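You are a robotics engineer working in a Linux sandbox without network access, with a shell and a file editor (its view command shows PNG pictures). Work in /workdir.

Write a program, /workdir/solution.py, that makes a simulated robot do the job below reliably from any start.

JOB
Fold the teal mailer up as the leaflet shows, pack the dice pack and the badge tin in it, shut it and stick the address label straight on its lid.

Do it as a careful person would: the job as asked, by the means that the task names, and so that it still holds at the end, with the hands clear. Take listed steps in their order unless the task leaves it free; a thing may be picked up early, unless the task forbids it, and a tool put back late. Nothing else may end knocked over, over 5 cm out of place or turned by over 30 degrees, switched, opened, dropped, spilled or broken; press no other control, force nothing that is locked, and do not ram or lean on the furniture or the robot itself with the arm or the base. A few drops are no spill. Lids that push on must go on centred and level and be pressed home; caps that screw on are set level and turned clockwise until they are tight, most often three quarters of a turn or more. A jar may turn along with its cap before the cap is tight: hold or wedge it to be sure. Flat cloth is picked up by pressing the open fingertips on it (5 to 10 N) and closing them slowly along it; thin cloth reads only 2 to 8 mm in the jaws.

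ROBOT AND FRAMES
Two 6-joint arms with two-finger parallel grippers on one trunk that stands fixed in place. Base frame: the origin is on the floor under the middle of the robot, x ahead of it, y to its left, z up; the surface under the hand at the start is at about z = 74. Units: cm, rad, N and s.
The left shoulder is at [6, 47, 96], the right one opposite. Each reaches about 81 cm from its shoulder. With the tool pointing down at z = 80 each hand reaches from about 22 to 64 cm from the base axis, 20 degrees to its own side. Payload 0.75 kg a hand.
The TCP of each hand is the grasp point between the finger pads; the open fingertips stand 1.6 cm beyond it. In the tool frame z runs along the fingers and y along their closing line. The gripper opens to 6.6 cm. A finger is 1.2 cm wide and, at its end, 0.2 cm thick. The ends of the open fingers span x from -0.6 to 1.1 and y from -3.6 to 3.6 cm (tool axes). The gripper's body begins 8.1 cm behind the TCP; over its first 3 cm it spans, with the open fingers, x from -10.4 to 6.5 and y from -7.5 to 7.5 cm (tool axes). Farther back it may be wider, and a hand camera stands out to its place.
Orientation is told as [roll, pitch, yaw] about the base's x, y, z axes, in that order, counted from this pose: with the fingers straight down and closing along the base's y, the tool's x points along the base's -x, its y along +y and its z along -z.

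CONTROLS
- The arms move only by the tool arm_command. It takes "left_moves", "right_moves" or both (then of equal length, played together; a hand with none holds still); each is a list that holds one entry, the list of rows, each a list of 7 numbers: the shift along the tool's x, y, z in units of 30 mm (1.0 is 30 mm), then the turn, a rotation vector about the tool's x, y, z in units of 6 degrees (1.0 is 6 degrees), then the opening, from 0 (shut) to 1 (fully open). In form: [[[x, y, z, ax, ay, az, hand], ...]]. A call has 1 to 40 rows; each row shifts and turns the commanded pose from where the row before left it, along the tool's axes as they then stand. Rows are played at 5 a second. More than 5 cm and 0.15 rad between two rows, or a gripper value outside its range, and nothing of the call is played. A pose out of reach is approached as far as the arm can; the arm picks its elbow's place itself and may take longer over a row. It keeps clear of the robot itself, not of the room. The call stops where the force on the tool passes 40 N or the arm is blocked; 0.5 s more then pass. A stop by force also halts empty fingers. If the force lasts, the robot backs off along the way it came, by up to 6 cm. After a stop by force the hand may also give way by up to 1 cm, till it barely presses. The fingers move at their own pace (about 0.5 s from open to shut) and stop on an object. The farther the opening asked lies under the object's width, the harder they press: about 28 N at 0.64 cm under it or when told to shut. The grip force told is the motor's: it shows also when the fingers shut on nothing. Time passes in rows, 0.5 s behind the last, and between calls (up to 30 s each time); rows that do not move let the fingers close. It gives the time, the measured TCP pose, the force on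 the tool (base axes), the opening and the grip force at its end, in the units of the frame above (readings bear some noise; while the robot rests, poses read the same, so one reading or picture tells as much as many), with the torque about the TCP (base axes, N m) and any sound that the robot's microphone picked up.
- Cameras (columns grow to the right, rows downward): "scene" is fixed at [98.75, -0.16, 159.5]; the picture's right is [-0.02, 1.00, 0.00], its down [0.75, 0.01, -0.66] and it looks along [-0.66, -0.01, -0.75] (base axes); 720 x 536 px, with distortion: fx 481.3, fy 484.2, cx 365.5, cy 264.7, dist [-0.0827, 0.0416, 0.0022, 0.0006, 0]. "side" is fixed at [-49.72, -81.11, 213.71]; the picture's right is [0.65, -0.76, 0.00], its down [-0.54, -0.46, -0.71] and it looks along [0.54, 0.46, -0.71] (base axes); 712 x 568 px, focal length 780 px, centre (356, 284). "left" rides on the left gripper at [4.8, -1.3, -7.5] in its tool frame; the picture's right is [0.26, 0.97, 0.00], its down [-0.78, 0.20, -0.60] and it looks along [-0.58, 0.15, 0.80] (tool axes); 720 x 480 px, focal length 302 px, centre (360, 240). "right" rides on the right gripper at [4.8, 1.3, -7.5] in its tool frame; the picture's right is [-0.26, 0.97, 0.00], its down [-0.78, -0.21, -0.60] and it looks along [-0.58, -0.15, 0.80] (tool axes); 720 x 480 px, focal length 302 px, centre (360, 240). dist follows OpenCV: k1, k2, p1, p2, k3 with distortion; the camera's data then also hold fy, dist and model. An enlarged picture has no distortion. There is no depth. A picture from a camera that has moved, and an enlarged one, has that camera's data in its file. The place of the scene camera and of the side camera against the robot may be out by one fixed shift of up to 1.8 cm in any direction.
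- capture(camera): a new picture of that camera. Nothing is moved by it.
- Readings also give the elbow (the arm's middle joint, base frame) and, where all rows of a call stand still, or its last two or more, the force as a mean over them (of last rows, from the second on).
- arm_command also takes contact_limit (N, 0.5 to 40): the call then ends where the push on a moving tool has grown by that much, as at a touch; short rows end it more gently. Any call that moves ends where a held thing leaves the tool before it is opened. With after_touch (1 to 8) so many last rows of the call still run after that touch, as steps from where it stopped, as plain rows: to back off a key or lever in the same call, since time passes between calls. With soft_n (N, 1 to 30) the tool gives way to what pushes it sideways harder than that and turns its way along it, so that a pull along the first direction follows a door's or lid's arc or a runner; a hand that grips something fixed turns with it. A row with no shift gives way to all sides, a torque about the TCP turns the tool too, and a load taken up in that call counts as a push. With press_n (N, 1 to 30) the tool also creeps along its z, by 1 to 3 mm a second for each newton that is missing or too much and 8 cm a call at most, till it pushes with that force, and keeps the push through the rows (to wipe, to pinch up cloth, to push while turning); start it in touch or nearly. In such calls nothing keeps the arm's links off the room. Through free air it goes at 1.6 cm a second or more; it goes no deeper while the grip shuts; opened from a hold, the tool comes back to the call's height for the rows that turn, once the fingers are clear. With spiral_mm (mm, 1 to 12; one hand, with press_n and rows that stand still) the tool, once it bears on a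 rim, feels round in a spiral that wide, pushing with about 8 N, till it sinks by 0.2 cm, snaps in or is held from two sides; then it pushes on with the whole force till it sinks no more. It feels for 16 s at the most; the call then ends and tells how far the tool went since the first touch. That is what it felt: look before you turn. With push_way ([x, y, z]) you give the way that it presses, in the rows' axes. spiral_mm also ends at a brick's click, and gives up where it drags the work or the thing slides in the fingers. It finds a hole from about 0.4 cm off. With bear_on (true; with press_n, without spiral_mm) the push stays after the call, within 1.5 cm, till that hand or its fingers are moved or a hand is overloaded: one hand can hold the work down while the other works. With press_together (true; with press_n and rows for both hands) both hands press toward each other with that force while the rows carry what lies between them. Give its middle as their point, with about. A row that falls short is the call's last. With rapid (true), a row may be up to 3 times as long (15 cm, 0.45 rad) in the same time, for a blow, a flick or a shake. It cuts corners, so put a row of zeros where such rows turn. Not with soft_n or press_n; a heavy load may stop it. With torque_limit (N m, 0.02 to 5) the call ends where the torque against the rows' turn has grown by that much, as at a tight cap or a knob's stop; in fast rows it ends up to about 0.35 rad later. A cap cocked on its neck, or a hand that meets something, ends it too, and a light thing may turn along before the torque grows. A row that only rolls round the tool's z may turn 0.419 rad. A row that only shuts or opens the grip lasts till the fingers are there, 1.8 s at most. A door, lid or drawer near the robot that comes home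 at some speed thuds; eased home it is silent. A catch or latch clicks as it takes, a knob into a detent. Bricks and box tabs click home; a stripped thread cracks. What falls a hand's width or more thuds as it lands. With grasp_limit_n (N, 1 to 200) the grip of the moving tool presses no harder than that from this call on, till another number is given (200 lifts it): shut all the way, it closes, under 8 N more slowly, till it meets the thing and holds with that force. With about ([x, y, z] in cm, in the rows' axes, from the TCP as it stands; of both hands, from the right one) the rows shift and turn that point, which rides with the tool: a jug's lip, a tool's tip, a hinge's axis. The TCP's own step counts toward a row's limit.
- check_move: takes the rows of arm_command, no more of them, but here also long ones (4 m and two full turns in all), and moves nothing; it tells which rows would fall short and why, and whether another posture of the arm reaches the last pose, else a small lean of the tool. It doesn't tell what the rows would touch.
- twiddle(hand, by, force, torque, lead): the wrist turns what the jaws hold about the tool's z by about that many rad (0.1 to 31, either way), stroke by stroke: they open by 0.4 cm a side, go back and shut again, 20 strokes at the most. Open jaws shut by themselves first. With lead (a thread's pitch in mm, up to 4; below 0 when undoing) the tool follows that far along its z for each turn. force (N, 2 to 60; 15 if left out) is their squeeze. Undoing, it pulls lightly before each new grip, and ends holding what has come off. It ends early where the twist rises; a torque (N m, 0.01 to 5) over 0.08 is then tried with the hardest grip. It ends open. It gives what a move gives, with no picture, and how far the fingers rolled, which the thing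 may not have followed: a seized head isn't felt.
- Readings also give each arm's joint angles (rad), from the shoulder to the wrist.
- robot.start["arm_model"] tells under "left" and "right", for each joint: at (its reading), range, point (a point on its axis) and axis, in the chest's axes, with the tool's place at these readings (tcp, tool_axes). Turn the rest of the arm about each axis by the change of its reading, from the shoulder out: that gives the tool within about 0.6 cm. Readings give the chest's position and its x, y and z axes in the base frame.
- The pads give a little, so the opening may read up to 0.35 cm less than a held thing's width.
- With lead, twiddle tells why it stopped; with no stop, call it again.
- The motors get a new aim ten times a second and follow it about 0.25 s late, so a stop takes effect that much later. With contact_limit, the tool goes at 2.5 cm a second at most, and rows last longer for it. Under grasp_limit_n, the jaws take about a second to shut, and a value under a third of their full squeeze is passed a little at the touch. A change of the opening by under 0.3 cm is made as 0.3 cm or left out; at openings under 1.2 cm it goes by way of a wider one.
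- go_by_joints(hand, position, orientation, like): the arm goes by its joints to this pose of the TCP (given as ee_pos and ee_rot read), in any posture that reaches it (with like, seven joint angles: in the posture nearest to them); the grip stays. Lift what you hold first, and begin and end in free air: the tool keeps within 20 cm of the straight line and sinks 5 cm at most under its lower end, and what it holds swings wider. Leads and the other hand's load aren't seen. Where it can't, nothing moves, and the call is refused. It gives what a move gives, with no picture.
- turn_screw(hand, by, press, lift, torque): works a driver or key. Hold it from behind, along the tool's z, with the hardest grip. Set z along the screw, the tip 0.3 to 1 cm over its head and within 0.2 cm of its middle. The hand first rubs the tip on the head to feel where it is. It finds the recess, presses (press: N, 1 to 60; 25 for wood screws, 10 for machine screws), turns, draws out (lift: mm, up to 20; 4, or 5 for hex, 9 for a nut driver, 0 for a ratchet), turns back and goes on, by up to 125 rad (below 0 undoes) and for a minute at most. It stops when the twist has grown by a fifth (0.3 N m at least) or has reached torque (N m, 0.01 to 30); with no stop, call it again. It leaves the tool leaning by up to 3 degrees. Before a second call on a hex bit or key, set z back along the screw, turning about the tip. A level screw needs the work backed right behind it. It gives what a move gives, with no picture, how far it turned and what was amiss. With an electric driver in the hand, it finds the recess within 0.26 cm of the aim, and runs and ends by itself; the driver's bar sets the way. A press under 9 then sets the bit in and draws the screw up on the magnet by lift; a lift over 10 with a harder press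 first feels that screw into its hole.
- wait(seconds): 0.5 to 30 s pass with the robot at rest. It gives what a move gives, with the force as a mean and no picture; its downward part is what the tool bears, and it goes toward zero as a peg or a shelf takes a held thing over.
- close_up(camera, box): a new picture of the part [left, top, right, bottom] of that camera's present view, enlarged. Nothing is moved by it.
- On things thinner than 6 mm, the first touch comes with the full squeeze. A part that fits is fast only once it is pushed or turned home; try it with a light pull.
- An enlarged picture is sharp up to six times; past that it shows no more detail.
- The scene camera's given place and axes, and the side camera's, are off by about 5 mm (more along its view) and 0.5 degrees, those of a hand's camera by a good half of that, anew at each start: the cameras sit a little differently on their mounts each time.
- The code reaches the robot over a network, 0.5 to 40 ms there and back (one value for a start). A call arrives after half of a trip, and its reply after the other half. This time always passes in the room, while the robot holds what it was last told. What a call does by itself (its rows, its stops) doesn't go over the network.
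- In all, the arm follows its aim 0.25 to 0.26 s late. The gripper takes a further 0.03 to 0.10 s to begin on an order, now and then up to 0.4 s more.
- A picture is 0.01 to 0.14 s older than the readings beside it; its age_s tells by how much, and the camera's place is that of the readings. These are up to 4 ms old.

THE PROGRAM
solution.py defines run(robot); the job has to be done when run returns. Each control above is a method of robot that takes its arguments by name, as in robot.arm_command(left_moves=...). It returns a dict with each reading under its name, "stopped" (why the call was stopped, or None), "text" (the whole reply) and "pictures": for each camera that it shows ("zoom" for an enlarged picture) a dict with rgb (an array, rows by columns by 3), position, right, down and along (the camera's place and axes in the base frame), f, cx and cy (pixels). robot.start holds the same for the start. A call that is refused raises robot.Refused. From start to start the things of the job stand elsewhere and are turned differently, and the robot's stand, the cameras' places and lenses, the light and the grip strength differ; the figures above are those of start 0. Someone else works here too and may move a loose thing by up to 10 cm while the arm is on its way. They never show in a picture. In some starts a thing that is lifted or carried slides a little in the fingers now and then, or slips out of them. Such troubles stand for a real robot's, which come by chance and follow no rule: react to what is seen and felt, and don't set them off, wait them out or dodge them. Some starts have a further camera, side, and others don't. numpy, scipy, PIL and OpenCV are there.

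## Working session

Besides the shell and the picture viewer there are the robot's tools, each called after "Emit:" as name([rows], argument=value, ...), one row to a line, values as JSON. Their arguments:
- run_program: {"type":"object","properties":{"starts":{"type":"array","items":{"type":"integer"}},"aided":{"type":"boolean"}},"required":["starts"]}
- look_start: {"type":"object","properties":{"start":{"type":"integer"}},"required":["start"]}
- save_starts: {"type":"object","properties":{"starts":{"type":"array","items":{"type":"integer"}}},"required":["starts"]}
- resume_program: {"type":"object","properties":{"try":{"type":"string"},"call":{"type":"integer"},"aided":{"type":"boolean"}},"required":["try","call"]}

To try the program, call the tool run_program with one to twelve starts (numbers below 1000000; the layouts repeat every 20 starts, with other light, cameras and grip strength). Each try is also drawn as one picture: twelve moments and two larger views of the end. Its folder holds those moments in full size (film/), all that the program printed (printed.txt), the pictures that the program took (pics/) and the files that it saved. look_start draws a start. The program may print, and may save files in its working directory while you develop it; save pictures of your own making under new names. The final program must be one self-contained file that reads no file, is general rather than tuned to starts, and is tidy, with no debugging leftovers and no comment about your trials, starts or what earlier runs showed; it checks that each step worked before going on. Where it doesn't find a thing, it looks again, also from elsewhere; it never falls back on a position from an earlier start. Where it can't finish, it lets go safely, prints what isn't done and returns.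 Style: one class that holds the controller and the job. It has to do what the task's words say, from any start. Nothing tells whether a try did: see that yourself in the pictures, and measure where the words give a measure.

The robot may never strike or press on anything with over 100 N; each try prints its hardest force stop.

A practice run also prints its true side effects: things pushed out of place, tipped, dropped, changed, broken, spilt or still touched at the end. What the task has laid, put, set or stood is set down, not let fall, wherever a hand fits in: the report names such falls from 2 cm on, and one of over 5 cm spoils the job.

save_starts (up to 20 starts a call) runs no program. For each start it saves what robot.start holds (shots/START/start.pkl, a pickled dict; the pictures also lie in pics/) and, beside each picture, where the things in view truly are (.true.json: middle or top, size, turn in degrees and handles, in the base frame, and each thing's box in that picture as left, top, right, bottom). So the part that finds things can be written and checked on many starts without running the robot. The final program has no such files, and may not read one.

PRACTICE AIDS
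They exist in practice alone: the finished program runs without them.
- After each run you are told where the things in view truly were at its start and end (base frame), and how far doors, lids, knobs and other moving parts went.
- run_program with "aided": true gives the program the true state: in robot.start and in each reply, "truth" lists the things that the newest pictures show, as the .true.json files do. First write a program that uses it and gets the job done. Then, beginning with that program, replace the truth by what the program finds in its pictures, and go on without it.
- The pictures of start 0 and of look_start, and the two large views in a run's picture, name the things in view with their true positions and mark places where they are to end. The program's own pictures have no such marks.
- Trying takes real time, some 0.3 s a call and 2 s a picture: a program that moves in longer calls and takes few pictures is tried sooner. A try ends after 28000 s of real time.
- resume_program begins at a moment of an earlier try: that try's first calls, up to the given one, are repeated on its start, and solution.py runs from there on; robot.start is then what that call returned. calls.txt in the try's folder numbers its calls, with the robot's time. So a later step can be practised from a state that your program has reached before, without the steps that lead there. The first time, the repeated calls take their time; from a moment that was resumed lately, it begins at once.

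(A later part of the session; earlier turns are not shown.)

```bash
cd /workdir && cat src/d_job.py
```

```text
    # Working the card

    def insist(self, step, done, scan=None, tries=4):
        """Repeats a step until it has worked, looking at the mailer after each go."""
        for _ in range(tries):
            if done():
                return
            try:
                step()
                self.survey(scan)
            except RuntimeError as trouble:
                print('Trying again:', trouble)
                self.withdraw()
                self.stand_by(*HANDS)
                self.survey(scan)
        if not done():
            raise RuntimeError('the card does not stay as it should')

    def lies_at(self, place):
        return np.linalg.norm(self.box[:2] - place) < 1.1 and abs(self.box[2] - SQUARE) < .07

    def way_to(self, place, pace):
        """Shifts and turns, in the mailer's frame, that take it square to a place."""
        shift, spin = self.in_box((*place, SQUARE))[0], SQUARE - self.box[2]
        count = int(max(2, np.linalg.norm(shift) / pace, abs(spin) / .06))
        return [(shift * u, turn(UP * spin * u)) for u in np.arange(1, count + 1) / count]

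    def drag(self, place, x, y):
        """Slides the mailer under two fingertips that press on its flat side walls."""
        self.swing({side: key((side * x, y, 8), self.squared() @ lean(side, 12, -7), 0) for side in HANDS})
        self.move({side: [key((side * x, y, 1.5)), key((side * x, y, .35), rows=2), key(push=-5 * UP)] for side in HANDS})
        spots = {side: vec(*self.tip(side)[:2], .35) for side in HANDS}
        self.move({side: [key(shift + Q @ spots[side]) for shift, Q in self.way_to(place, .8)] for side in HANDS})
        self.box = vec(*place, SQUARE)
        for _ in range(4):
            lags = {side: (spots[side] - self.tip(side)) * [1, 1, 0] for side in HANDS}
            if max(map(np.linalg.norm, lags.values())) < .4:
                break
            self.move({side: [key(push=self.push[side] + 1.5 * lags[side], rows=2)] for side in HANDS})
        self.move({side: [key(push=-5 * UP, rows=2), key(push=0), key(spots[side] + UP * 1.2, rows=2),
                          key(spots[side] + [side * 2, -1, 8])] for side in HANDS})
        self.stand_by(*HANDS)

    def pin(self, x, y, R, force):
        """The right hand's fingertips hold flat card down on the table."""
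        self.swing({RIGHT: key((x, y, 8), R, 0)})
        self.go(RIGHT, key((x, y, 1.3)), key((x, y, .32), rows=3), key(push=-force * UP))

    def unpin(self):
        at = self.goal(RIGHT)[0]
        self.go(RIGHT, key(push=-4 * UP, rows=2), key(push=0), key(at + UP, rows=2), key(at + UP * 8))

    def pry(self, side, hinge, y, length, top, force, rows):
        """Pushes a fingertip against a flat flap's cut edge and carries the edge up by friction."""
        R, way = lean(side, 18), inward(side, 1, 0)
        edge = vec(side * (hinge + length), y, 0)
        self.swing({side: key(edge - way * 1.5 + UP * 7, R, .7, finger=lower(R))})
        self.go(side, key(edge - way + UP * .7), key(edge - way * .6, push=-2 * UP, rows=2),
                key(edge - way * .1, push=way * force - 2 * UP, rows=2), key(push=way * force - 8 * UP, rows=2))
        arc = [key(edge + way * length - (length + .1) * (way * np.cos(a) - UP * np.sin(a)),
                   push=force * (way * np.cos(a) - UP * np.sin(a))) for a in np.radians(np.linspace(0, top, rows + 1)[1:])]
        height = length * np.sin(np.radians(top))
        self.go(side, key(push=way * force - UP, rows=2), *arc, key(), key(edge - way * .5 + UP * height, push=0),
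                key(edge - way * 1.5 + UP * 5), pace=5)

    def scoop(self, edge, at, R):
        """The left hand slides a finger under a raised flap and pinches it."""
        way = unit(R[:, 2] * [1, 1, 0])
        under = vec(*edge, 0) + way * 1.5
        self.swing({LEFT: key(under - way * 3.5 + UP * 6, R, .4, finger=lower(R))})
        self.go(LEFT, key(under - way * 3.3 + UP), key(under - way * 3 + UP * .45, rows=2), key(under + UP * .45, rows=5),
                key(under + UP), key(at - UP * .2, rows=3), key(at, jaw=0, rows=5), key(rows=3, finger=0))
        if self.width(LEFT) > .08:
            return True
        self.leave(LEFT, key(jaw=.4), key(at - R[:, 2] * 6))
        return False

    def raise_back(self):
        """Takes the lid by its left wing and pulls the back wall up and over by it."""
        def wing(back, fold):
            return flap_grip({'back': back, 'left wing': fold}, 'left wing', -11.4, 18, -18)

        self.pin(4, 16, lean(RIGHT, 35), 18)
        self.pry(LEFT, 8.22, 17.6, 4.92, top=42, force=5.5, rows=4)
        pinched = self.scoop((-13.1, 18.5), *wing(0, 40))
        self.unpin()
        if not pinched:
            return self.stand_by(RIGHT)
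        self.pin(17, 0, lean(RIGHT, 22), 16)
        self.go(LEFT, *[key(*wing(back, np.interp(back, [0, 60], [40, 8]))) for back in np.linspace(0, 128, 25)[1:]])
        self.wait(5)
        self.go(LEFT, *[key(*wing(*folds)) for folds in ((119, 4), (110, 0), (100, -12), (90, -22), (81, -22), (72, -5))])
        at, R = wing(72, -5)
        self.leave(LEFT, key(jaw=.5, rows=4), key(at - R[:, 2] * 6), key(at - R[:, 2] * 8 + [0, -8, 0]))
        self.unpin()
        self.stand_by(RIGHT)

    def squash(self, end, x, r):
        """Presses a wall slowly far past upright, so that its crease sets square."""
        way = on_wall(end, x, 151, r)[1]
        self.go(LEFT, key(on_wall(end, x, 151, r)[0], push=way * 7, rows=10))
        for force in np.minimum(7 + .7 * np.arange(1, 13), 13):
            _, y, z = self.tip(LEFT)
            angle = np.degrees(np.arctan2(z - CARD / 2, end * y - 5.4)) + 2
            if angle > 157:
                break
            self.go(LEFT, key(on_wall(end, x, max(151, angle + 3), r)[0], push=way * force, rows=5))
        self.wait(1)

    def set_back(self):
        """Reaches behind the raised lid and presses the back wall over."""
        def wall(angle, r=5, force=0, rows=1):
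            at, way = on_wall(1, -4, angle, r)
            return key(at, push=way * force, rows=rows)

        self.pin(17, 0, lean(RIGHT, 22), 16)
        self.go(LEFT, key((-21, -2, 17), lean(LEFT, 40, -8), 0), key((-19, 15, 16)), key((-7, 16, 17), lean(LEFT, 28, -8)),
                key((-4, 4, 14)), wall(115, 9), wall(128, 6, 1.5), wall(135, 5, 2.5, 3), wall(142, 5, 4, 3))
        self.squash(1, -4, 5)
        self.go(LEFT, wall(140), wall(125, 7), key((-4, 5, 14)), key((-7, 14, 17)), key((-19, 14, 16), lean(LEFT, 40, -8)),
                key((-21, -2, 17)))
        self.unpin()
        self.stand_by(*HANDS)
        self.folds.update({'back': 94, 'left back ear': -38, 'right back ear': -38})

    def raise_front(self):
        """Takes the front wall by its left ear and bends it until its edge stays off the table."""
        def ear(front):
            folds = {'front': front, 'left front ear': np.interp(front, [0, 50], [40, 30])}
            return flap_grip(folds, 'left front ear', -12.3, -8.6, 6)

        self.pin(3, -3.6, tilt(RIGHT, 40, 0, -110), 16)
        self.pry(LEFT, 9, -8, 4.9, top=45, force=3, rows=5)
        if self.scoop((-13.9, -8.7), *ear(0)):
            self.go(LEFT, *[key(*ear(front)) for front in (*range(5, 46, 5), 40, 30)])
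            at, R = ear(30)
            self.leave(LEFT, key(jaw=.4, rows=4), key(at - R[:, 2] * 5))
        self.unpin()
        self.stand_by(RIGHT)

    def set_front(self):
        """Ploughs the front wall up from below and presses it over."""
        def wall(angle, r=5.2, force=0, rows=1):
            at, way = on_wall(-1, 5, angle, r)
            return key(at, push=way * force, rows=rows)

        first = max(8, self.folds['front'] - 15)
        start = on_wall(-1, 5, 0, 7.4)[0]
        self.pin(12, -1.5, tilt(RIGHT, 42, -5, -100), 16)
        self.swing({LEFT: key((-8, -13, 10), tilt(LEFT, 15, 60, 30), 0)})
        self.go(LEFT, key(start + UP * 7, tilt(LEFT, 34, 58, 30)), key(start + UP * .55), wall(first, 5.3),
                *[wall(a, force=np.interp(a, [15, 45], [.5, 2.2])) for a in range(15, 136, 8) if a > first], wall(142, 5.2, 4, 4))
        self.squash(-1, 5, 5.2)
        self.go(LEFT, *[wall(angle) for angle in range(143, 70, -12)], wall(60, 7), key((-8, -10, 10)))
        self.unpin()
        self.stand_by(*HANDS)
        self.folds.update({'front': 92, 'left front ear': -31, 'right front ear': -31})

    def pinch(self, side, at, R, jaw, force):
        """Comes down over a standing panel's edge, pinches it and bears down on it."""
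        self.go(side, key(at - R[:, 2] * 5.5, R, jaw, finger=0), key(at, rows=4), key(jaw=0, rows=4), key(rows=2),
                key(push=-force * UP, rows=3))
        if not .08 < self.width(side) < 1.3:
            raise RuntimeError(f'the {HANDS[side]} hand missed the card')

    def unpinch(self, side, *keys):
        at, R = self.goal(side)
        self.leave(side, key(jaw=.5, rows=3), key(at - R[:, 2] * 6), *keys)

    def steady(self, side):
        """The other hand holds the mailer for work on one side: by the front wall, or by the finished left wall."""
        if side == LEFT and not self.holds(RIGHT):
            self.swing({RIGHT: key((9, -5.4, 12), lean(RIGHT, 18, 0, 90), .55)})
            self.pinch(RIGHT, vec(6, -5.4, 3.6), lean(RIGHT, 18, 0, 90), .55, 10)
        if side == RIGHT and not self.holds(LEFT):
            self.swing({LEFT: key((-9, -5, 12), lean(LEFT, 0, 30), .45)})
            self.pinch(LEFT, vec(-9, -1, 3.8), lean(LEFT, 0, 30), .45, 10)

    def carry(self, place):
        """The left hand slides the mailer by its finished left wall."""
        self.steady(RIGHT)
        at, R = self.goal(LEFT)
        self.go(LEFT, key(push=-UP), *[key(shift + Q @ at, Q @ R) for shift, Q in self.way_to(place, 1.2)],
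                key(push=-10 * UP, rows=2))
        self.box = vec(*place, SQUARE)

    def fold_ear(self, side, end):
        """A fingertip takes one ear round, well past square."""
        name = f"{HANDS[side]} {'front' if end < 0 else 'back'} ear"
        folds = {**self.folds, 'front': 90} if side == LEFT else self.folds

        def ear(angle, off=.5, force=0):
            height = np.interp(angle, [90, 152], [1.9, 1.4])
            at, Q = on_panel({**folds, name: angle}, name, side * 12.3, end * (5.25 + height), -off)
            azimuth = np.interp(angle, [-10, 70], [8, -5] if end < 0 else [-10, 15])
            return key(at, tilt(side, 48, azimuth, 15 * (end < 0)), push=Q[:, 2] * force)

        first = self.folds[name]
        start = ear(min(first, 0), 1.3)
        self.swing({side: key((side * 19, start['at'][1] * .6, 8), start['R'], 0)})
        self.go(side, key(start['at'] + [side * 3, end * .6, 5]), key(start['at'] + [0, end * .6, 3]), start,
                *[ear(angle, force=np.interp(angle, [0, 25], [0, .8])) for angle in np.linspace(0, 158, 14)])
        self.wait(3)
        self.go(side, *[ear(angle) for angle in np.linspace(158, 75, 5)[1:]], key(ear(75, 6)['at'] + UP * 3))
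        self.folds[name] = 90

    def fold_ears(self, side):
        self.steady(side)
        for end, wall in ((-1, 'front'), (1, 'back')):
            if self.folds[f'{HANDS[side]} {wall} ear'] < 75:
                self.fold_ear(side, end)
        self.stand_by(side)

    def take_side(self, side, last):
        """Runs the open fingers along a side wall's faces and raises it to an angle."""
        angle = self.folds[HANDS[side] + ' outer wall']
        if angle < 25:
            R = lean(side, 50)
            self.swing({side: key(beside(side, 24.5, 7), R, .9, finger=lower(R))})
            keys = [key(beside(side, 23.5, 1.5)), key(beside(side, 21, 1), rows=3),
                    key(beside(side, 19.5, 1.3), push=inward(side, .3, .3), rows=2),
                    key(beside(side, 17.3, 2.2), jaw=.7, push=inward(side, .6, .8), rows=3)]
        else:
            R = lean(side, min(50, 88 - angle))
            self.swing({side: key(on_side(side, angle, 15), R, .9)})
            keys = [key(on_side(side, angle, 7), rows=5), key(on_side(side, angle, 6.3), jaw=.4, finger=lower(lean(side, 50)))]
        for to, by, back, jaw in ((33, 50, 0, .4), (55, 32, 0, .3), (72, 15, 15, .3), (89, -3, 25, .3)):
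            if angle < to <= last:
                push = inward(side, np.cos(np.radians(by)), np.sin(np.radians(by)))
                keys.append(key(on_side(side, to, 6.2), lean(side, by, back), jaw, 3, push))
        self.go(side, *keys)

    def pry_side(self, side):
        self.steady(side)
        self.pry(side, 9.33, 0, 12.24, top=48, force=3, rows=9)
        self.stand_by(side)

    def raise_side(self, side):
        self.steady(side)
        self.take_side(side, 89)
        self.wait(2)
        self.leave(side, key(on_side(side, 72, 6.5), lean(side, 15, 15)), key(on_side(side, 55, 7.5), lean(side, 32), .6),
                   key(on_side(side, 48, 15)))
        self.folds[HANDS[side] + ' outer wall'] = 50

    def crease_side(self, side):
        """Clamps the inner wall right above the wall's top strip and bends the strip's outer crease."""
        self.steady(side)
        self.take_side(side, 72)
        self.go(side, key(on_side(side, 78, 6.15), lean(side, 5, 22), .3, 3, 0),
                key(on_side(side, 80, 6.15), jaw=0, rows=4, finger=0), key(rows=3),
                *[key(on_side(side, angle, 6.15), lean(side, by, 23), rows=4) for angle, by in ((68, -10), (58, -25), (50, -40))])
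        self.wait(2)
        self.leave(side, key(R=lean(side, -12, 23)), key(jaw=.4, rows=3), key((side * 12.3, -3, 13), lean(side, 0, 22)))
        self.folds.update({HANDS[side] + ' outer wall': 50, HANDS[side] + ' wall top': 42})

    def roll_side(self, side):
        """One finger curls the inner wall down inside; a low squeeze and a push send its tabs into the slots."""
        self.steady(side)
        R = lean(side, 20, 16)
        self.swing({side: key(beside(side, 15, 14), R, 1, finger=-lower(R))})
        curl = ((11, 9.8, 20, 16, 1, .5, 0), (8, 9, 18, 20, 1, .8, -.3), (6, 7.5, 16, 23, 1, .5, -.8), (4.8, 5.8, 14, 25, 1, 0, -1.5),
                (4.6, 3.8, 12, 26, .95, -.7, -2), (5.3, 2.2, 8, 26, .78, -1.5, -1.5), (6.5, 1.5, 3, 26, .55, -1, 0))
        self.go(side, key(beside(side, 14.5, 10)), *[key(beside(side, x, z), lean(side, by, back), jaw, 3, inward(side, *push))
                                                    for x, z, by, back, jaw, *push in curl], key(rows=2))
        self.go(side, key(beside(side, 8.6, 1.5), lean(side, 0, 26), .36, 3, 0, finger=0), key(rows=2),
                key(beside(side, 9, 1.5), jaw=0, rows=5), key(rows=5))
        closed = self.width(side) < 1.2
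        if closed:
            self.go(side, key(beside(side, 9, 1.2), push=-8 * UP, rows=6), key(rows=2),
                    key(beside(side, 9, 1), push=-14 * UP, rows=6), key(rows=2))
        self.go(side, key(self.tip(side), push=0, rows=3), key(jaw=.4, rows=3), key((side * 9, -4, 8.5)))
        if closed:
            self.go(side, key(beside(side, 8.7, 8.5), lean(side, 0, 22), 0), key(beside(side, 8.7, 6.9), rows=3),
< truncated lines 275-351 >
...T, key((13, 0, 11)))
        self.folds.update({'lid': 90, 'tuck': 90})

    # The loose things

    def look_over(self, side, name, spot, height):
        """Looks for a thing from above a spot on the table."""
        floor = FEEDER_TOP if name == LABEL else 0
        heading = np.arctan2(spot[1] + 47 * side, spot[0] - 6)
        at, Q = self.in_box((*spot[:2], heading))
        self.swing({side: key(at + Q @ vec(-height * .4, 0, floor + height), Q @ ry(-10) @ DOWN, 1)})
        return self.find_thing(self.look(side), name, floor)

    def seek(self, side, name):
        """Looks for a thing where it was last seen, then from one spot after another, and closes in on it."""
        spots = [(self.places[name], 13)] if name in self.places else []
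        for spot, height in spots + [(spot, 22) for spot in SEARCH[side]]:
            for _ in range(3):
                try:
                    met, place = self.look_over(side, name, spot, height)
                except RuntimeError:
                    break
                if met < .35:
                    break
                if met > .65 and height < 20 and np.linalg.norm(place[:2] - spot[:2]) < 4:
                    self.places[name] = place
                    return place
                spot, height = place, 13
        raise RuntimeError(f'the {name} is not to be seen')

    def room(self, side, poses):
        """How much room the joints, and the hand before the robot's own platform, have in (tip, tool axes) poses."""
        least = .6
        for at, R in poses:
            try:
                q = self.solve(side, at - R @ TIP, R)
            except RuntimeError:
                return -np.inf
            tcp, R = self.true_pose(side, q, self.cal[side])
            x, _, z = (tcp + HAND_CORNERS @ R.T).T
            gap = np.maximum(x - PLATFORM[0], z - PLATFORM[1]).min()
            least = min(least, (q - Q_LOW).min(), (Q_HIGH - q).min(), q[2] - .3, q[4] - .1, gap / 4)
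        return least

    def grasp_for(self, name, place):
        """The left hand's axes for taking a thing: across its width, with the fingers clear of its neighbour."""
        at, Q = self.in_box(place)
        others = [self.in_box(spot)[0] for other, spot in self.places.items() if other not in (name, LABEL)]
        choices = []
        for angle in (90, 270) if name == DICE else range(0, 360, 20):
            about = (Q if name == DICE else np.eye(3)) @ rz(angle)
            crowded = sum(max(0, 5 - np.linalg.norm(at + about[:, 0] * x - other)) for other in others for x in (-3.6, 3.6))
            for aside, back in ((0, 14), (0, 24), (0, 4), (8, 14), (-8, 14)):
                R = about @ lean(LEFT, aside, back, 180)
                room = self.room(LEFT, [(at + shift, R) for shift in (UP * .75, UP * 5, UP * 5 - R[:, 2] * 7)])
                choices.append((room - crowded - .02 * abs(aside) - .01 * abs(back - 14) + .05 * about[0, 0], R))
        return at + UP * .75, max(choices, key=lambda choice: choice[0])[1]

    def pick(self, name):
        """Takes a thing off the table, after a last look from right above it."""
        place = self.seek(LEFT, name)
        for _ in range(4):
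            at, R = self.grasp_for(name, place)
            self.swing({LEFT: key(at - R[:, 2] * 7 + UP * 4, R, 1)})
            self.go(LEFT, key(at - R[:, 2] * 7))
            met, seen = self.find_thing(self.look(LEFT), name, 0)
            if met > .6 and np.linalg.norm(seen[:2] - place[:2]) < 1.2 and (name == TIN or abs(np.sin(seen[2] - place[2])) < .15):
                break
            self.go(LEFT, key(at + UP * 11))
            place = seen if met > .6 else self.seek(LEFT, name)
        else:
            raise RuntimeError(f'the {name} does not lie still')
        at = self.in_box(seen)[0] + UP * .75
        self.go(LEFT, key(at - R[:, 2] * 2.5), key(at, rows=4), key(rows=2), key(jaw=0, rows=4), key(rows=2))
        if self.width(LEFT) > 1.3:
            self.go(LEFT, key(at + UP * 4.5, rows=3))
        if self.width(LEFT) < 1.3:
            raise RuntimeError(f'the {name} was missed')

    def put(self, at, back_off):
        """Sets the held thing down and lets go."""
        self.go(LEFT, key(at + UP * 2), key(at, rows=4), key(rows=2))
        held = self.width(LEFT)
        self.go(LEFT, key(jaw=min(1, (held + 1.1) / SPAN), rows=3), key(rows=3), key(at + back_off))
        if held < 1.3:
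            raise RuntimeError('it slipped out of the fingers')

    def make_room(self):
        """Moves a thing aside that lies where the left side wall is to be worked."""
        def in_the_way(name):
            return 27 < self.places[name][0] < 54 and self.places[name][1] < 30.5

        def move_aside(name):
            self.pick(name)
            other = self.places[TIN if name == DICE else DICE]
            spot = max(((36, 38), (48, 38)), key=lambda spot: np.linalg.norm(other[:2] - spot))
            at = self.in_box((*spot, 0))[0] + UP * .8
            self.swing({LEFT: key(at + UP * 4.5, self.squared() @ lean(LEFT, 0, 0, 90))})
            self.put(at, UP * 10)
            self.places[name] = vec(*spot, 0)
            self.seek(LEFT, name)
            self.stand_by(LEFT)

        for name in (DICE, TIN):
            self.seek(LEFT, name)
        self.stand_by(LEFT)
        for name in (DICE, TIN):
            self.insist(lambda: move_aside(name), lambda: not in_the_way(name))

    def is_packed(self, name):
        return name in self.places and (np.abs(self.in_box(self.places[name])[0][:2]) < (7, 4.2)).all()

    def look_inside(self, name):
        self.go(LEFT, key((0, -2, 11), jaw=1))
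        met, place = self.find_thing(self.look(LEFT), name, CARD)
        if met > .4 and abs(self.in_box(place)[0][0]) < 7:
            self.places[name] = place
        self.go(LEFT, key((-18, -6, 14)))
        self.stand_by(LEFT)

    def pack(self, name, x):
        R = lean(LEFT, 0, 14, 180)
        try:
            self.pick(name)
        except RuntimeError:
            self.withdraw()
            self.swing({LEFT: key((-18, -6, 14), R, 1)})
            return self.look_inside(name)
        self.swing({LEFT: key((-26, -1, 5.3), R)})
        self.go(LEFT, key((-15, -2, 5.3)), key((-13, -2, 8.5)), key((x, -1.5, 8.5)), key((x, -.5, 6)))
        self.put(vec(x, -.5, 1.1), vec(0, -1.5, 8))
        self.look_inside(name)

    def peel_label(self):
        """The right hand pinches the label's free corner and lifts it off the feeder; returns its bearing on the label."""
        place = self.seek(RIGHT, LABEL)
        middle, Q = self.in_box((*place[:2], SQUARE + (place[2] - SQUARE + np.pi / 2) % np.pi - np.pi / 2))
        corner = middle + Q @ LABEL_CORNER + UP * FEEDER_TOP

        def ease(choice):
            bearing, by = choice
            R, landing = Q @ rz(-bearing) @ lean(RIGHT, by), rz(-bearing) @ lean(RIGHT, 79)
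            poses = [(corner + shift, R) for shift in (0, UP * 8, UP * 8 - R[:, 2] * 5)]
            poses += [(LABEL_SPOT + LABEL_CORNER + shift, landing) for shift in (UP, UP * 6, vec(12, -2, 10))]
            return min(self.room(RIGHT, poses), .3) - .004 * abs(bearing - 18) - .015 * (72 - by)

        bearing, by = max(((bearing, by) for bearing in range(-6, 25, 3) for by in (72, 66)), key=ease)
        R = Q @ rz(-bearing) @ lean(RIGHT, by)
        way = unit(R[:, 2] * [1, 1, 0])
        self.swing({RIGHT: key(corner - way * 5 + UP * 10, R, .4)})
        self.go(RIGHT, key(corner - way * 3), key(corner, rows=5), key(rows=3), key(jaw=0, rows=4), key(rows=4))
        self.go(RIGHT, *[key(corner + Q @ vec(0, y, z), rows=6) for y, z in ((0, 1), (0, 2.5), (.5, 5), (0, 8))])
        return bearing

    def lay_label(self, bearing):
        """Lands the label far corner first; the left hand presses it while the right one slips out."""
        def hand(by):
            return rz(-bearing) @ lean(RIGHT, by)

        def landing(height):
            slack = 9.2 - np.sqrt(9.2 ** 2 - min(height, 3.3) ** 2)
            return corner + unit([-6.9, 6.1, 0]) * slack + UP * height

        corner, R = LABEL_SPOT + LABEL_CORNER, lean(LEFT, 25)
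        self.swing({RIGHT: key(corner + [12, -2, 10], hand(76))})
        self.go(RIGHT, key(landing(6), hand(80)), key(rows=3))
        self.go(RIGHT, *[key(landing(height), rows=6) for height in (3.5, 2.5, 1.6)], key(landing(1), hand(78), rows=6))
        self.swing({LEFT: key(LABEL_SPOT + [-8, 0, 7], R, 0, finger=lower(R))})
        self.go(LEFT, key(LABEL_SPOT + [-2, 1.5, 4]), key(LABEL_SPOT + [-2, 1.5, 1], rows=2),
                key(LABEL_SPOT + [-2, 1.5, 0], push=-3 * UP, rows=4), key(LABEL_SPOT + [0, -.3, 0], rows=4))
        self.go(RIGHT, key(jaw=.15, rows=3, finger=lower(hand(78))), key(rows=3))
        self.go(RIGHT, key(self.goal(RIGHT)[0] + rz(-bearing) @ [3, 0, 0], rows=6), key(corner + [10, -3, 6]))
        self.stand_by(RIGHT)
        self.go(LEFT, key(push=0, rows=2), key(LABEL_SPOT + [-1, 0, 4]))

    def see_label(self):
        """Where the label lies on the lid."""
        self.go(LEFT, key(LABEL_SPOT + [-1, -3, 10], lean(LEFT, 6, 3), 1, finger=0))
        met, place = self.find_thing(self.look(LEFT), LABEL, LID_TOP)
        if met < .6:
            raise RuntimeError('the label is not on the lid')
        middle, Q = self.in_box(place)
        return middle + UP * LID_TOP, Q * [np.sign(Q[0, 0]), np.sign(Q[0, 0]), 1]

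    def stick_label(self):
        self.lay_label(self.peel_label())
        middle, Q = self.see_label()
        dabs = []
        for spread in (1.4, 3.8, 6.2):
            for y in (0, 1.4, 2.8, -1.4, -2.8):
                at = middle + Q[:, 1] * y
                dabs += [key(at + UP * .8, Q @ lean(LEFT, 0, 8), spread / SPAN, 2), key(at, push=-4 * UP, rows=3),
                         key(at + UP * .8, push=0, rows=2)]
        self.go(LEFT, key(middle + UP * 3), *dabs, key(middle + UP * 4))
        middle, Q = self.see_label()
        self.stand_by(LEFT)
        if np.linalg.norm(middle - LABEL_SPOT) > 1.5 or abs(Q[1, 0]) > .1:
            raise RuntimeError('the label sits askew')

    # The job

    def find_mailer(self):
        self.park()
        self.box = self.search_card([self.look(side) for side in HANDS])
        self.insist(lambda: self.calibrate(FIRST_LOOKS), lambda: self.sightings)

    def square_up(self):
        self.insist(lambda: self.drag(FOR_LID, 11.5, 2.5), lambda: self.lies_at(FOR_LID), tries=5)
        self.insist(lambda: self.calibrate(SECOND_LOOKS), lambda: len(self.sightings) > 1)

    def fold_back(self):
        self.insist(self.raise_back, lambda: self.folds['back'] > 50, {'back': (0, 110), 'left wing': (-20, 40)}, tries=6)
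        self.insist(lambda: self.drag(FOR_BACK, 16, -2.5), lambda: self.lies_at(FOR_BACK))
        self.insist(self.set_back, lambda: self.folds['back'] > 87,
                    {'back': (50, 110), 'left back ear': (-60, 10), 'right back ear': (-60, 10)})

    def fold_front(self):
        self.insist(lambda: self.drag(FOR_FRONT, 16, -2.5), lambda: self.lies_at(FOR_FRONT))
        self.insist(self.raise_front, lambda: self.folds['front'] > 10, {'front': (0, 40), 'left front ear': (0, 40)}, tries=6)
        self.insist(self.set_front, lambda: self.folds['front'] > 85,
                    {'front': (0, 110), 'left front ear': (-60, 20), 'right front ear': (-60, 20)})

    def fold_ears_in(self, side):
        ears = {f'{HANDS[side]} {wall} ear': (-70, 110) for wall in ('front', 'back')}
        if side == RIGHT:
            self.insist(lambda: self.carry(FOR_RIGHT), lambda: np.linalg.norm(self.box[:2] - FOR_RIGHT) < 2)
        self.insist(lambda: self.fold_ears(side), lambda: all(self.folds[ear] > 75 for ear in ears), ears)

    def fold_side(self, side):
        outer, top, inner = (f'{HANDS[side]} {name}' for name in ('outer wall', 'wall top', 'inner wall'))
        self.insist(lambda: self.pry_side(side), lambda: self.folds[outer] > 7, {outer: (0, 40)}, tries=6)
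        self.insist(lambda: self.raise_side(side), lambda: self.folds[outer] > 35, {outer: (0, 80)})
        if side == RIGHT:
            self.insist(lambda: self.carry(FOR_REST), lambda: np.linalg.norm(self.box[:2] - FOR_REST) < 2)
        self.insist(lambda: self.crease_side(side), lambda: self.folds[top] + self.folds[inner] > 25,
                    {top: (0, 70), outer: (30, 70)})

    def lock_side(self, side):
        outer, top, inner = (f'{HANDS[side]} {name}' for name in ('outer wall', 'wall top', 'inner wall'))
        self.clicked = False
        self.insist(lambda: self.roll_side(side), lambda: self.clicked and self.folds[outer] > 82,
                    {outer: (38, 94), top: (30, 94), inner: (2, 110)})
        self.unpinch(-side)

    def pack_things(self):
        for name, x in ((TIN, 3.3), (DICE, -3.3)):
            self.insist(lambda: self.pack(name, x), lambda: self.is_packed(name), tries=6)

    def fold_wings(self):
        for side in HANDS:
            name = HANDS[side] + ' wing'
            self.insist(lambda: self.fold_wing(side), lambda: self.folds[name] > 87, {name: (0, 110)})
            if side == LEFT and self.holds(RIGHT):
                self.unpinch(RIGHT, key((18, 0, 23)))

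    def shut(self):
        self.insist(self.crease_tuck, lambda: self.folds['tuck'] > 25, {'tuck': (0, 80)})
        self.insist(self.shut_lid, lambda: self.folds['lid'] > 85, {'lid': (-6, 94), 'tuck': (30, 110)})

    def stages(self):
        return [('finding the mailer', self.find_mailer),
                ('making room', self.make_room),
                ('laying the mailer square', self.square_up),
                ('folding the back wall', self.fold_back),
                ('folding the front wall', self.fold_front),
                ('folding the left ears', lambda: self.fold_ears_in(LEFT)),
                ('raising the left wall', lambda: self.fold_side(LEFT)),
                ('locking the left wall', lambda: self.lock_side(LEFT)),
                ('folding the right ears', lambda: self.fold_ears_in(RIGHT)),
                ('raising the right wall', lambda: self.fold_side(RIGHT)),
                ('locking the right wall', lambda: self.lock_side(RIGHT)),
                ('packing', self.pack_things),
                ('folding the wings', self.fold_wings),
                ('shutting the lid', self.shut),
                ('sticking the label on', self.stick_label)]

    def run(self):
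        stages = self.stages()
        for i, (_, stage) in enumerate(stages):
            try:
                stage()
            except RuntimeError as trouble:
                print(f"Not done: {', '.join(name for name, _ in stages[i:])} ({trouble}).")
                break
        else:
            print('The mailer is folded, packed, shut and labelled.')
        try:
            self.withdraw()
        except RuntimeError as trouble:
            print(f'The hands are not parked ({trouble}).')


def run(robot):
    MailerPacker(robot).run()
```

```bash
cd /workdir && sed -n 270,356p src/d_job.py; cat dev/mk; cat dev/sub.py; cat dev/l; ls dev runs | head -150
```

```text
            self.go(side, key(beside(side, 9, 1.2), push=-8 * UP, rows=6), key(rows=2),
                    key(beside(side, 9, 1), push=-14 * UP, rows=6), key(rows=2))
        self.go(side, key(self.tip(side), push=0, rows=3), key(jaw=.4, rows=3), key((side * 9, -4, 8.5)))
        if closed:
            self.go(side, key(beside(side, 8.7, 8.5), lean(side, 0, 22), 0), key(beside(side, 8.7, 6.9), rows=3),
                    key(beside(side, 8.7, 6.35), rows=3), key(beside(side, 8.7, 6.2), push=-19 * UP, rows=12))
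            self.wait(4)
            self.folds.update({f'{HANDS[side]} {name}': 90 for name in ('outer wall', 'wall top', 'inner wall')})
        self.leave(side, key((side * 9, -3, 10)))

    def pinch_tuck(self, side):
        """One hand steadies the standing lid by its tuck flap."""
        R = lean(RIGHT, 20, 0, 90) if side == RIGHT else lean(LEFT, 12, 0, -90)
        self.swing({side: key((side * 20, -3, 21), R, .8)})
        self.go(side, key((side * 12, 3, 24.5)))
        self.pinch(side, vec(side * 2.5, 5.4, 18.6), R, .8, 6)

    def fold_wing(self, side):
        name = HANDS[side] + ' wing'

        def wing(angle, off=.5, r=3.5, force=0):
            at, Q = on_panel({'back': 89, name: angle}, name, side * (8.22 + r), 16.6, -off)
            return key(at, tilt(side, 55, np.interp(angle, [60, 160], [10, 30]), 15), push=Q[:, 2] * force)

        if not self.holds(-side):
            self.pinch_tuck(-side)
        self.swing({side: key((side * 19, 3, 13), tilt(side, 55, 10, 15), 0)})
        self.go(side, wing(-20, 2, 7), wing(-10, 1.3),
                *[wing(angle, force=np.interp(angle, [0, 20], [0, 1.6])) for angle in np.linspace(0, 168, 18)])
        self.wait(4)
        self.leave(side, *[wing(angle) for angle in np.linspace(168, 80, 5)[1:]], key(wing(80, 7)['at'] + UP * 2))
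        self.folds.update({name: 95, 'lid': 1})

    def press_strip(self):
        """The right hand's fingertips hold the mailer down by the top of its right wall."""
        if not self.holds(RIGHT):
            R = lean(RIGHT, 42)
            self.swing({RIGHT: key((16, -1, 12), R, 0)})
            self.go(RIGHT, key((9.6, 0, 8), finger=lower(R)), key((9.05, 0, 6.9), rows=2), key((9.05, 0, 6.22), rows=3),
                    key(push=-9 * UP, rows=4))

    def crease_tuck(self):
        def tuck(lid, angle):
            at, _ = on_panel({'back': 90, 'lid': lid, 'tuck': angle}, 'tuck', -2.5, 23.85)
            return at, rx(lid + angle) @ lean(LEFT, 12, 0, -90)

        self.press_strip()
        if not self.holds(LEFT):
            self.pinch_tuck(LEFT)
        self.go(LEFT, *[key(*tuck(-8 * u, 88 * u)) for u in np.linspace(0, 1, 12)])
        self.wait(3)
        self.go(LEFT, key(*tuck(-6, 70), push=0), key(*tuck(-4, 50)))
        self.unpinch(LEFT, key((-16, -4, 22)))
        self.folds['tuck'] = 45

    def shut_lid(self):
        """Two fingertips astride the tuck's crease curl it in, lead it behind the front wall and press the lid home."""
        def faces(lid, tuck, r):
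            folds = {'back': 89, 'lid': lid + 1, 'tuck': tuck}
            return on_panel(folds, 'lid', -2.5, 21.73 - r, 0)[0], on_panel(folds, 'tuck', -2.5, 21.73 + r, 0)[0]

        def hand(back):
            return lean(LEFT, 6, back, -90)

        def astride(lid, tuck, r):
            on_lid, on_tuck = faces(lid, tuck, r)
            span = on_lid - on_tuck
            R = hand(np.degrees(np.arctan2(span[2], span[1])))
            return key((on_lid + on_tuck) / 2, R, np.linalg.norm(span) / SPAN, 3, 3 * R[:, 2], finger=0)

        near = -np.sign(hand(0)[1, 1])
        self.press_strip()
        self.swing({LEFT: key((-14, -5, 23), hand(45), 1)})
        self.go(LEFT, key((-2.5, -3, 23)), key((-2.5, 3.5, 23), hand(5)), key(rows=2),
                *[key(faces(lid, tuck, 3.3)[1], hand(back), jaw, 4, -force * UP, near) for lid, tuck, back, jaw, force in
                  ((3, 43, 0, 1, 0), (6, 70, -3, 1, 2), (9, 95, -8, .95, 3), (10, 112, -12, .75, 3))], key(rows=2))
        self.go(LEFT, *[astride(lid, 128, 3.2) for lid in (15, 20, 30, 35, 45, 50, 55, 60, 62)], astride(67, 122, 2.9), key(rows=2))
        self.go(LEFT, *[key(faces(lid, 90, 2.6)[0], hand(back), None, 6, -force * UP, -near) for lid, back, force in
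                        ((73, 25, 1), (79, 12, 1), (85, 0, 2), (90, -8, 3), (92, -10, 6))])
        self.wait(6)
        self.leave(LEFT, key(faces(88, 90, 2.6)[0]), key((-4, -4, 14)))
        self.leave(RIGHT, key((13, 0, 11)))
        self.folds.update({'lid': 90, 'tuck': 90})

    # The loose things

    def look_over(self, side, name, spot, height):
#!/usr/bin/env python3
# mk final | mk [first last [run]]  (run: resume from that run's mark of stage first)
import sys,glob,pickle,base64
src=''.join(open(f).read() for f in sorted(glob.glob('/workdir/src/*.py')))
a=sys.argv[1:]
if a!=['final']:
    first,last=(int(a[0]),int(a[1])) if a else (0,99); st=''
    if len(a)>2:
        d=glob.glob(f'/workdir/runs/{a[2]}*')[0]; m=pickle.load(open(d+'/rec.pkl','rb'))['marks'][a[3] if len(a)>3 else first]; st=base64.b64encode(pickle.dumps(m)).decode(); print(d.split('/')[-1],'call',m['n'])
    src+=open('/workdir/dev/hook.py').read()+f'\nSTATE={st!r}\nFIRST,LAST,VERBOSE={first},{last},0\n'
open('/workdir/solution.py','w').write(src); compile(src,'solution.py','exec')
import glob
def sub(old,new,count=1):
    hits=[f for f in sorted(glob.glob('/workdir/src/*.py'))+['/workdir/dev/hook.py','/workdir/dev/dr.py'] if old in open(f).read()]
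    n=sum(open(f).read().count(old) for f in hits)
    assert n==count,(n,old[:70])
    for f in hits: s=open(f).read(); open(f,'w').write(s.replace(old,new))
def redo(name,new):
    """replaces a whole function or method"""
    import re
    for f in sorted(glob.glob('/workdir/src/*.py')):
        s=open(f).read(); m=re.search(r'^( {0,4})def '+name+r'\(.*\n(?:\1 +.*\n|\n(?=\1 +\S))*',s,re.M)
        if m: open(f,'w').write(s[:m.start()]+new.lstrip('\n')+s[m.end()+(not new):]); return
    raise KeyError(name)
#!/bin/bash
d=$(ls -d /workdir/runs/* | tail -1); echo $d; sed 's/,//g; s/-0\.0\b/0/g' $d/log.txt | cut -c1-260; grep -A30 Traceback $d/printed.txt | tail -8
dev:
b.py
dr.py
dry.py
e1.py
e10.py
e11.py
e12.py
e13.py
e14.py
e15.py
e16.py
e17.py
e18.py
e19.py
e2.py
e20.py
e21.py
e22.py
e3.py
e4.py
e5.py
e6.py
e7.py
e8.py
e9.py
geom.py
hook.py
kin.py
l
lib0.py
lib1.py
lib2.py
m
mk
model.py
off.py
ov.py
sub.py
vt.py

runs:
002_start1
003_start1
004_start14
004_start16
005_start0
006_start14
007_start12
007_start14
008_start14
009_start14
010_start14
011_start14
012_start14
013_start14
014_start14
015_start14
016_start14
017_start14
018_start14
019_start14
020_start14
021_start14
022_start14
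023_start14
024_start14
025_start14
026_start14
027_start14
028_start14
029_start14
030_start14
031_start14
032_start14
033_start14
034_start14
035_start14
036_start14
037_start14
038_start14
039_start14
040_start14
041_start14
042_start14
043_start14
044_start14
045_start14
046_start14
047_start14
048_start14
049_start14
050_start14
051_start14
052_start14
053_start14
054_start14
055_start14
056_start14
```

```bash
cd /workdir; cat dev/ov.py
```

```text
# ov.py run n [n..]: overlays of the looks that end at these calls (surveys: both hands).  importable for offline tests
import sys,glob,pickle,copy,time,os
exec(''.join(open(f).read() for f in sorted(glob.glob('/workdir/src/*.py'))))
def rundir(run): return sorted(glob.glob('/workdir/runs/*'))[-1] if run=='.' else glob.glob(f'/workdir/runs/{run}*')[0]
def load(run):
    d=rundir(run); rec=pickle.load(open(d+'/rec.pkl','rb'))['rec']; pics=[p for p in sorted(glob.glob(d+'/pics/*.png')) if '/000_' not in p]
    caps=[r for r in rec if r['name']=='capture']
    for r,p in zip(caps,pics[-len(caps):]): r['pic']=p
    return {r['n']:r for r in rec}
P=MailerPacker.__new__(MailerPacker)
def view(r): P.cal=r['cal']; P.box=r['box'].copy(); P.folds=dict(r['folds']); return P.make_view(r['side'],r['q'],cv2.imread(r['pic'])[...,::-1])
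def draw(w,pose=None,folds=None,grid=True):
    im=np.ascontiguousarray(w['image'][...,::-1]).astype(np.uint8)
    if pose is None: return im
    im[...,2][w['hidden']>.5]=np.minimum(im[...,2][w['hidden']>.5],200)+40
    e=P.card_edges(w,pose,folds,.2); fr=P.card_frames(pose,folds); px=project(np.einsum('nij,nj->ni',fr[0][e[1]],e[0])+fr[1][e[1]],w['eye'],w['axes'])[0]
    for p,s in zip(px,e[4]): cv2.circle(im,tuple(np.round(p).astype(int)),2,(0,255,255) if s else (0,0,255),-1)
    g=GRID[sample(w['hidden'],GRID)<.1]; bad=np.isfinite(P.card_depths(w,g,*fr).min(1))!=(sample(w['teal'],g)>.5)
    for p in g[bad]: cv2.circle(im,tuple(p.astype(int)),4,(255,0,255),1)
    return im
def sheet(ims,cols=2,w=640,rows=330):
    ims=[cv2.resize(i[:rows],(w,w*rows//720),interpolation=cv2.INTER_AREA) for i in ims]
    while len(ims)%cols: ims.append(ims[0]*0)
    cv2.imwrite('/workdir/v/a.png',np.vstack([np.hstack(ims[i:i+cols]) for i in range(0,len(ims),cols)]))
if __name__=='__main__':
    ims=[]; R=None
    for a in sys.argv[1:]:
        if R is None or a.endswith(':'): R=load(a.rstrip(':')); continue
        n=int(a); r=R[n]
        for k in ((n-1,n) if 'after' in r else (n,)):
            im=draw(view(R[k]),*r.get('after',())); cv2.putText(im,str(k),(5,25),0,.8,(0,0,255),2); ims.append(im)
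    sheet(ims)
```

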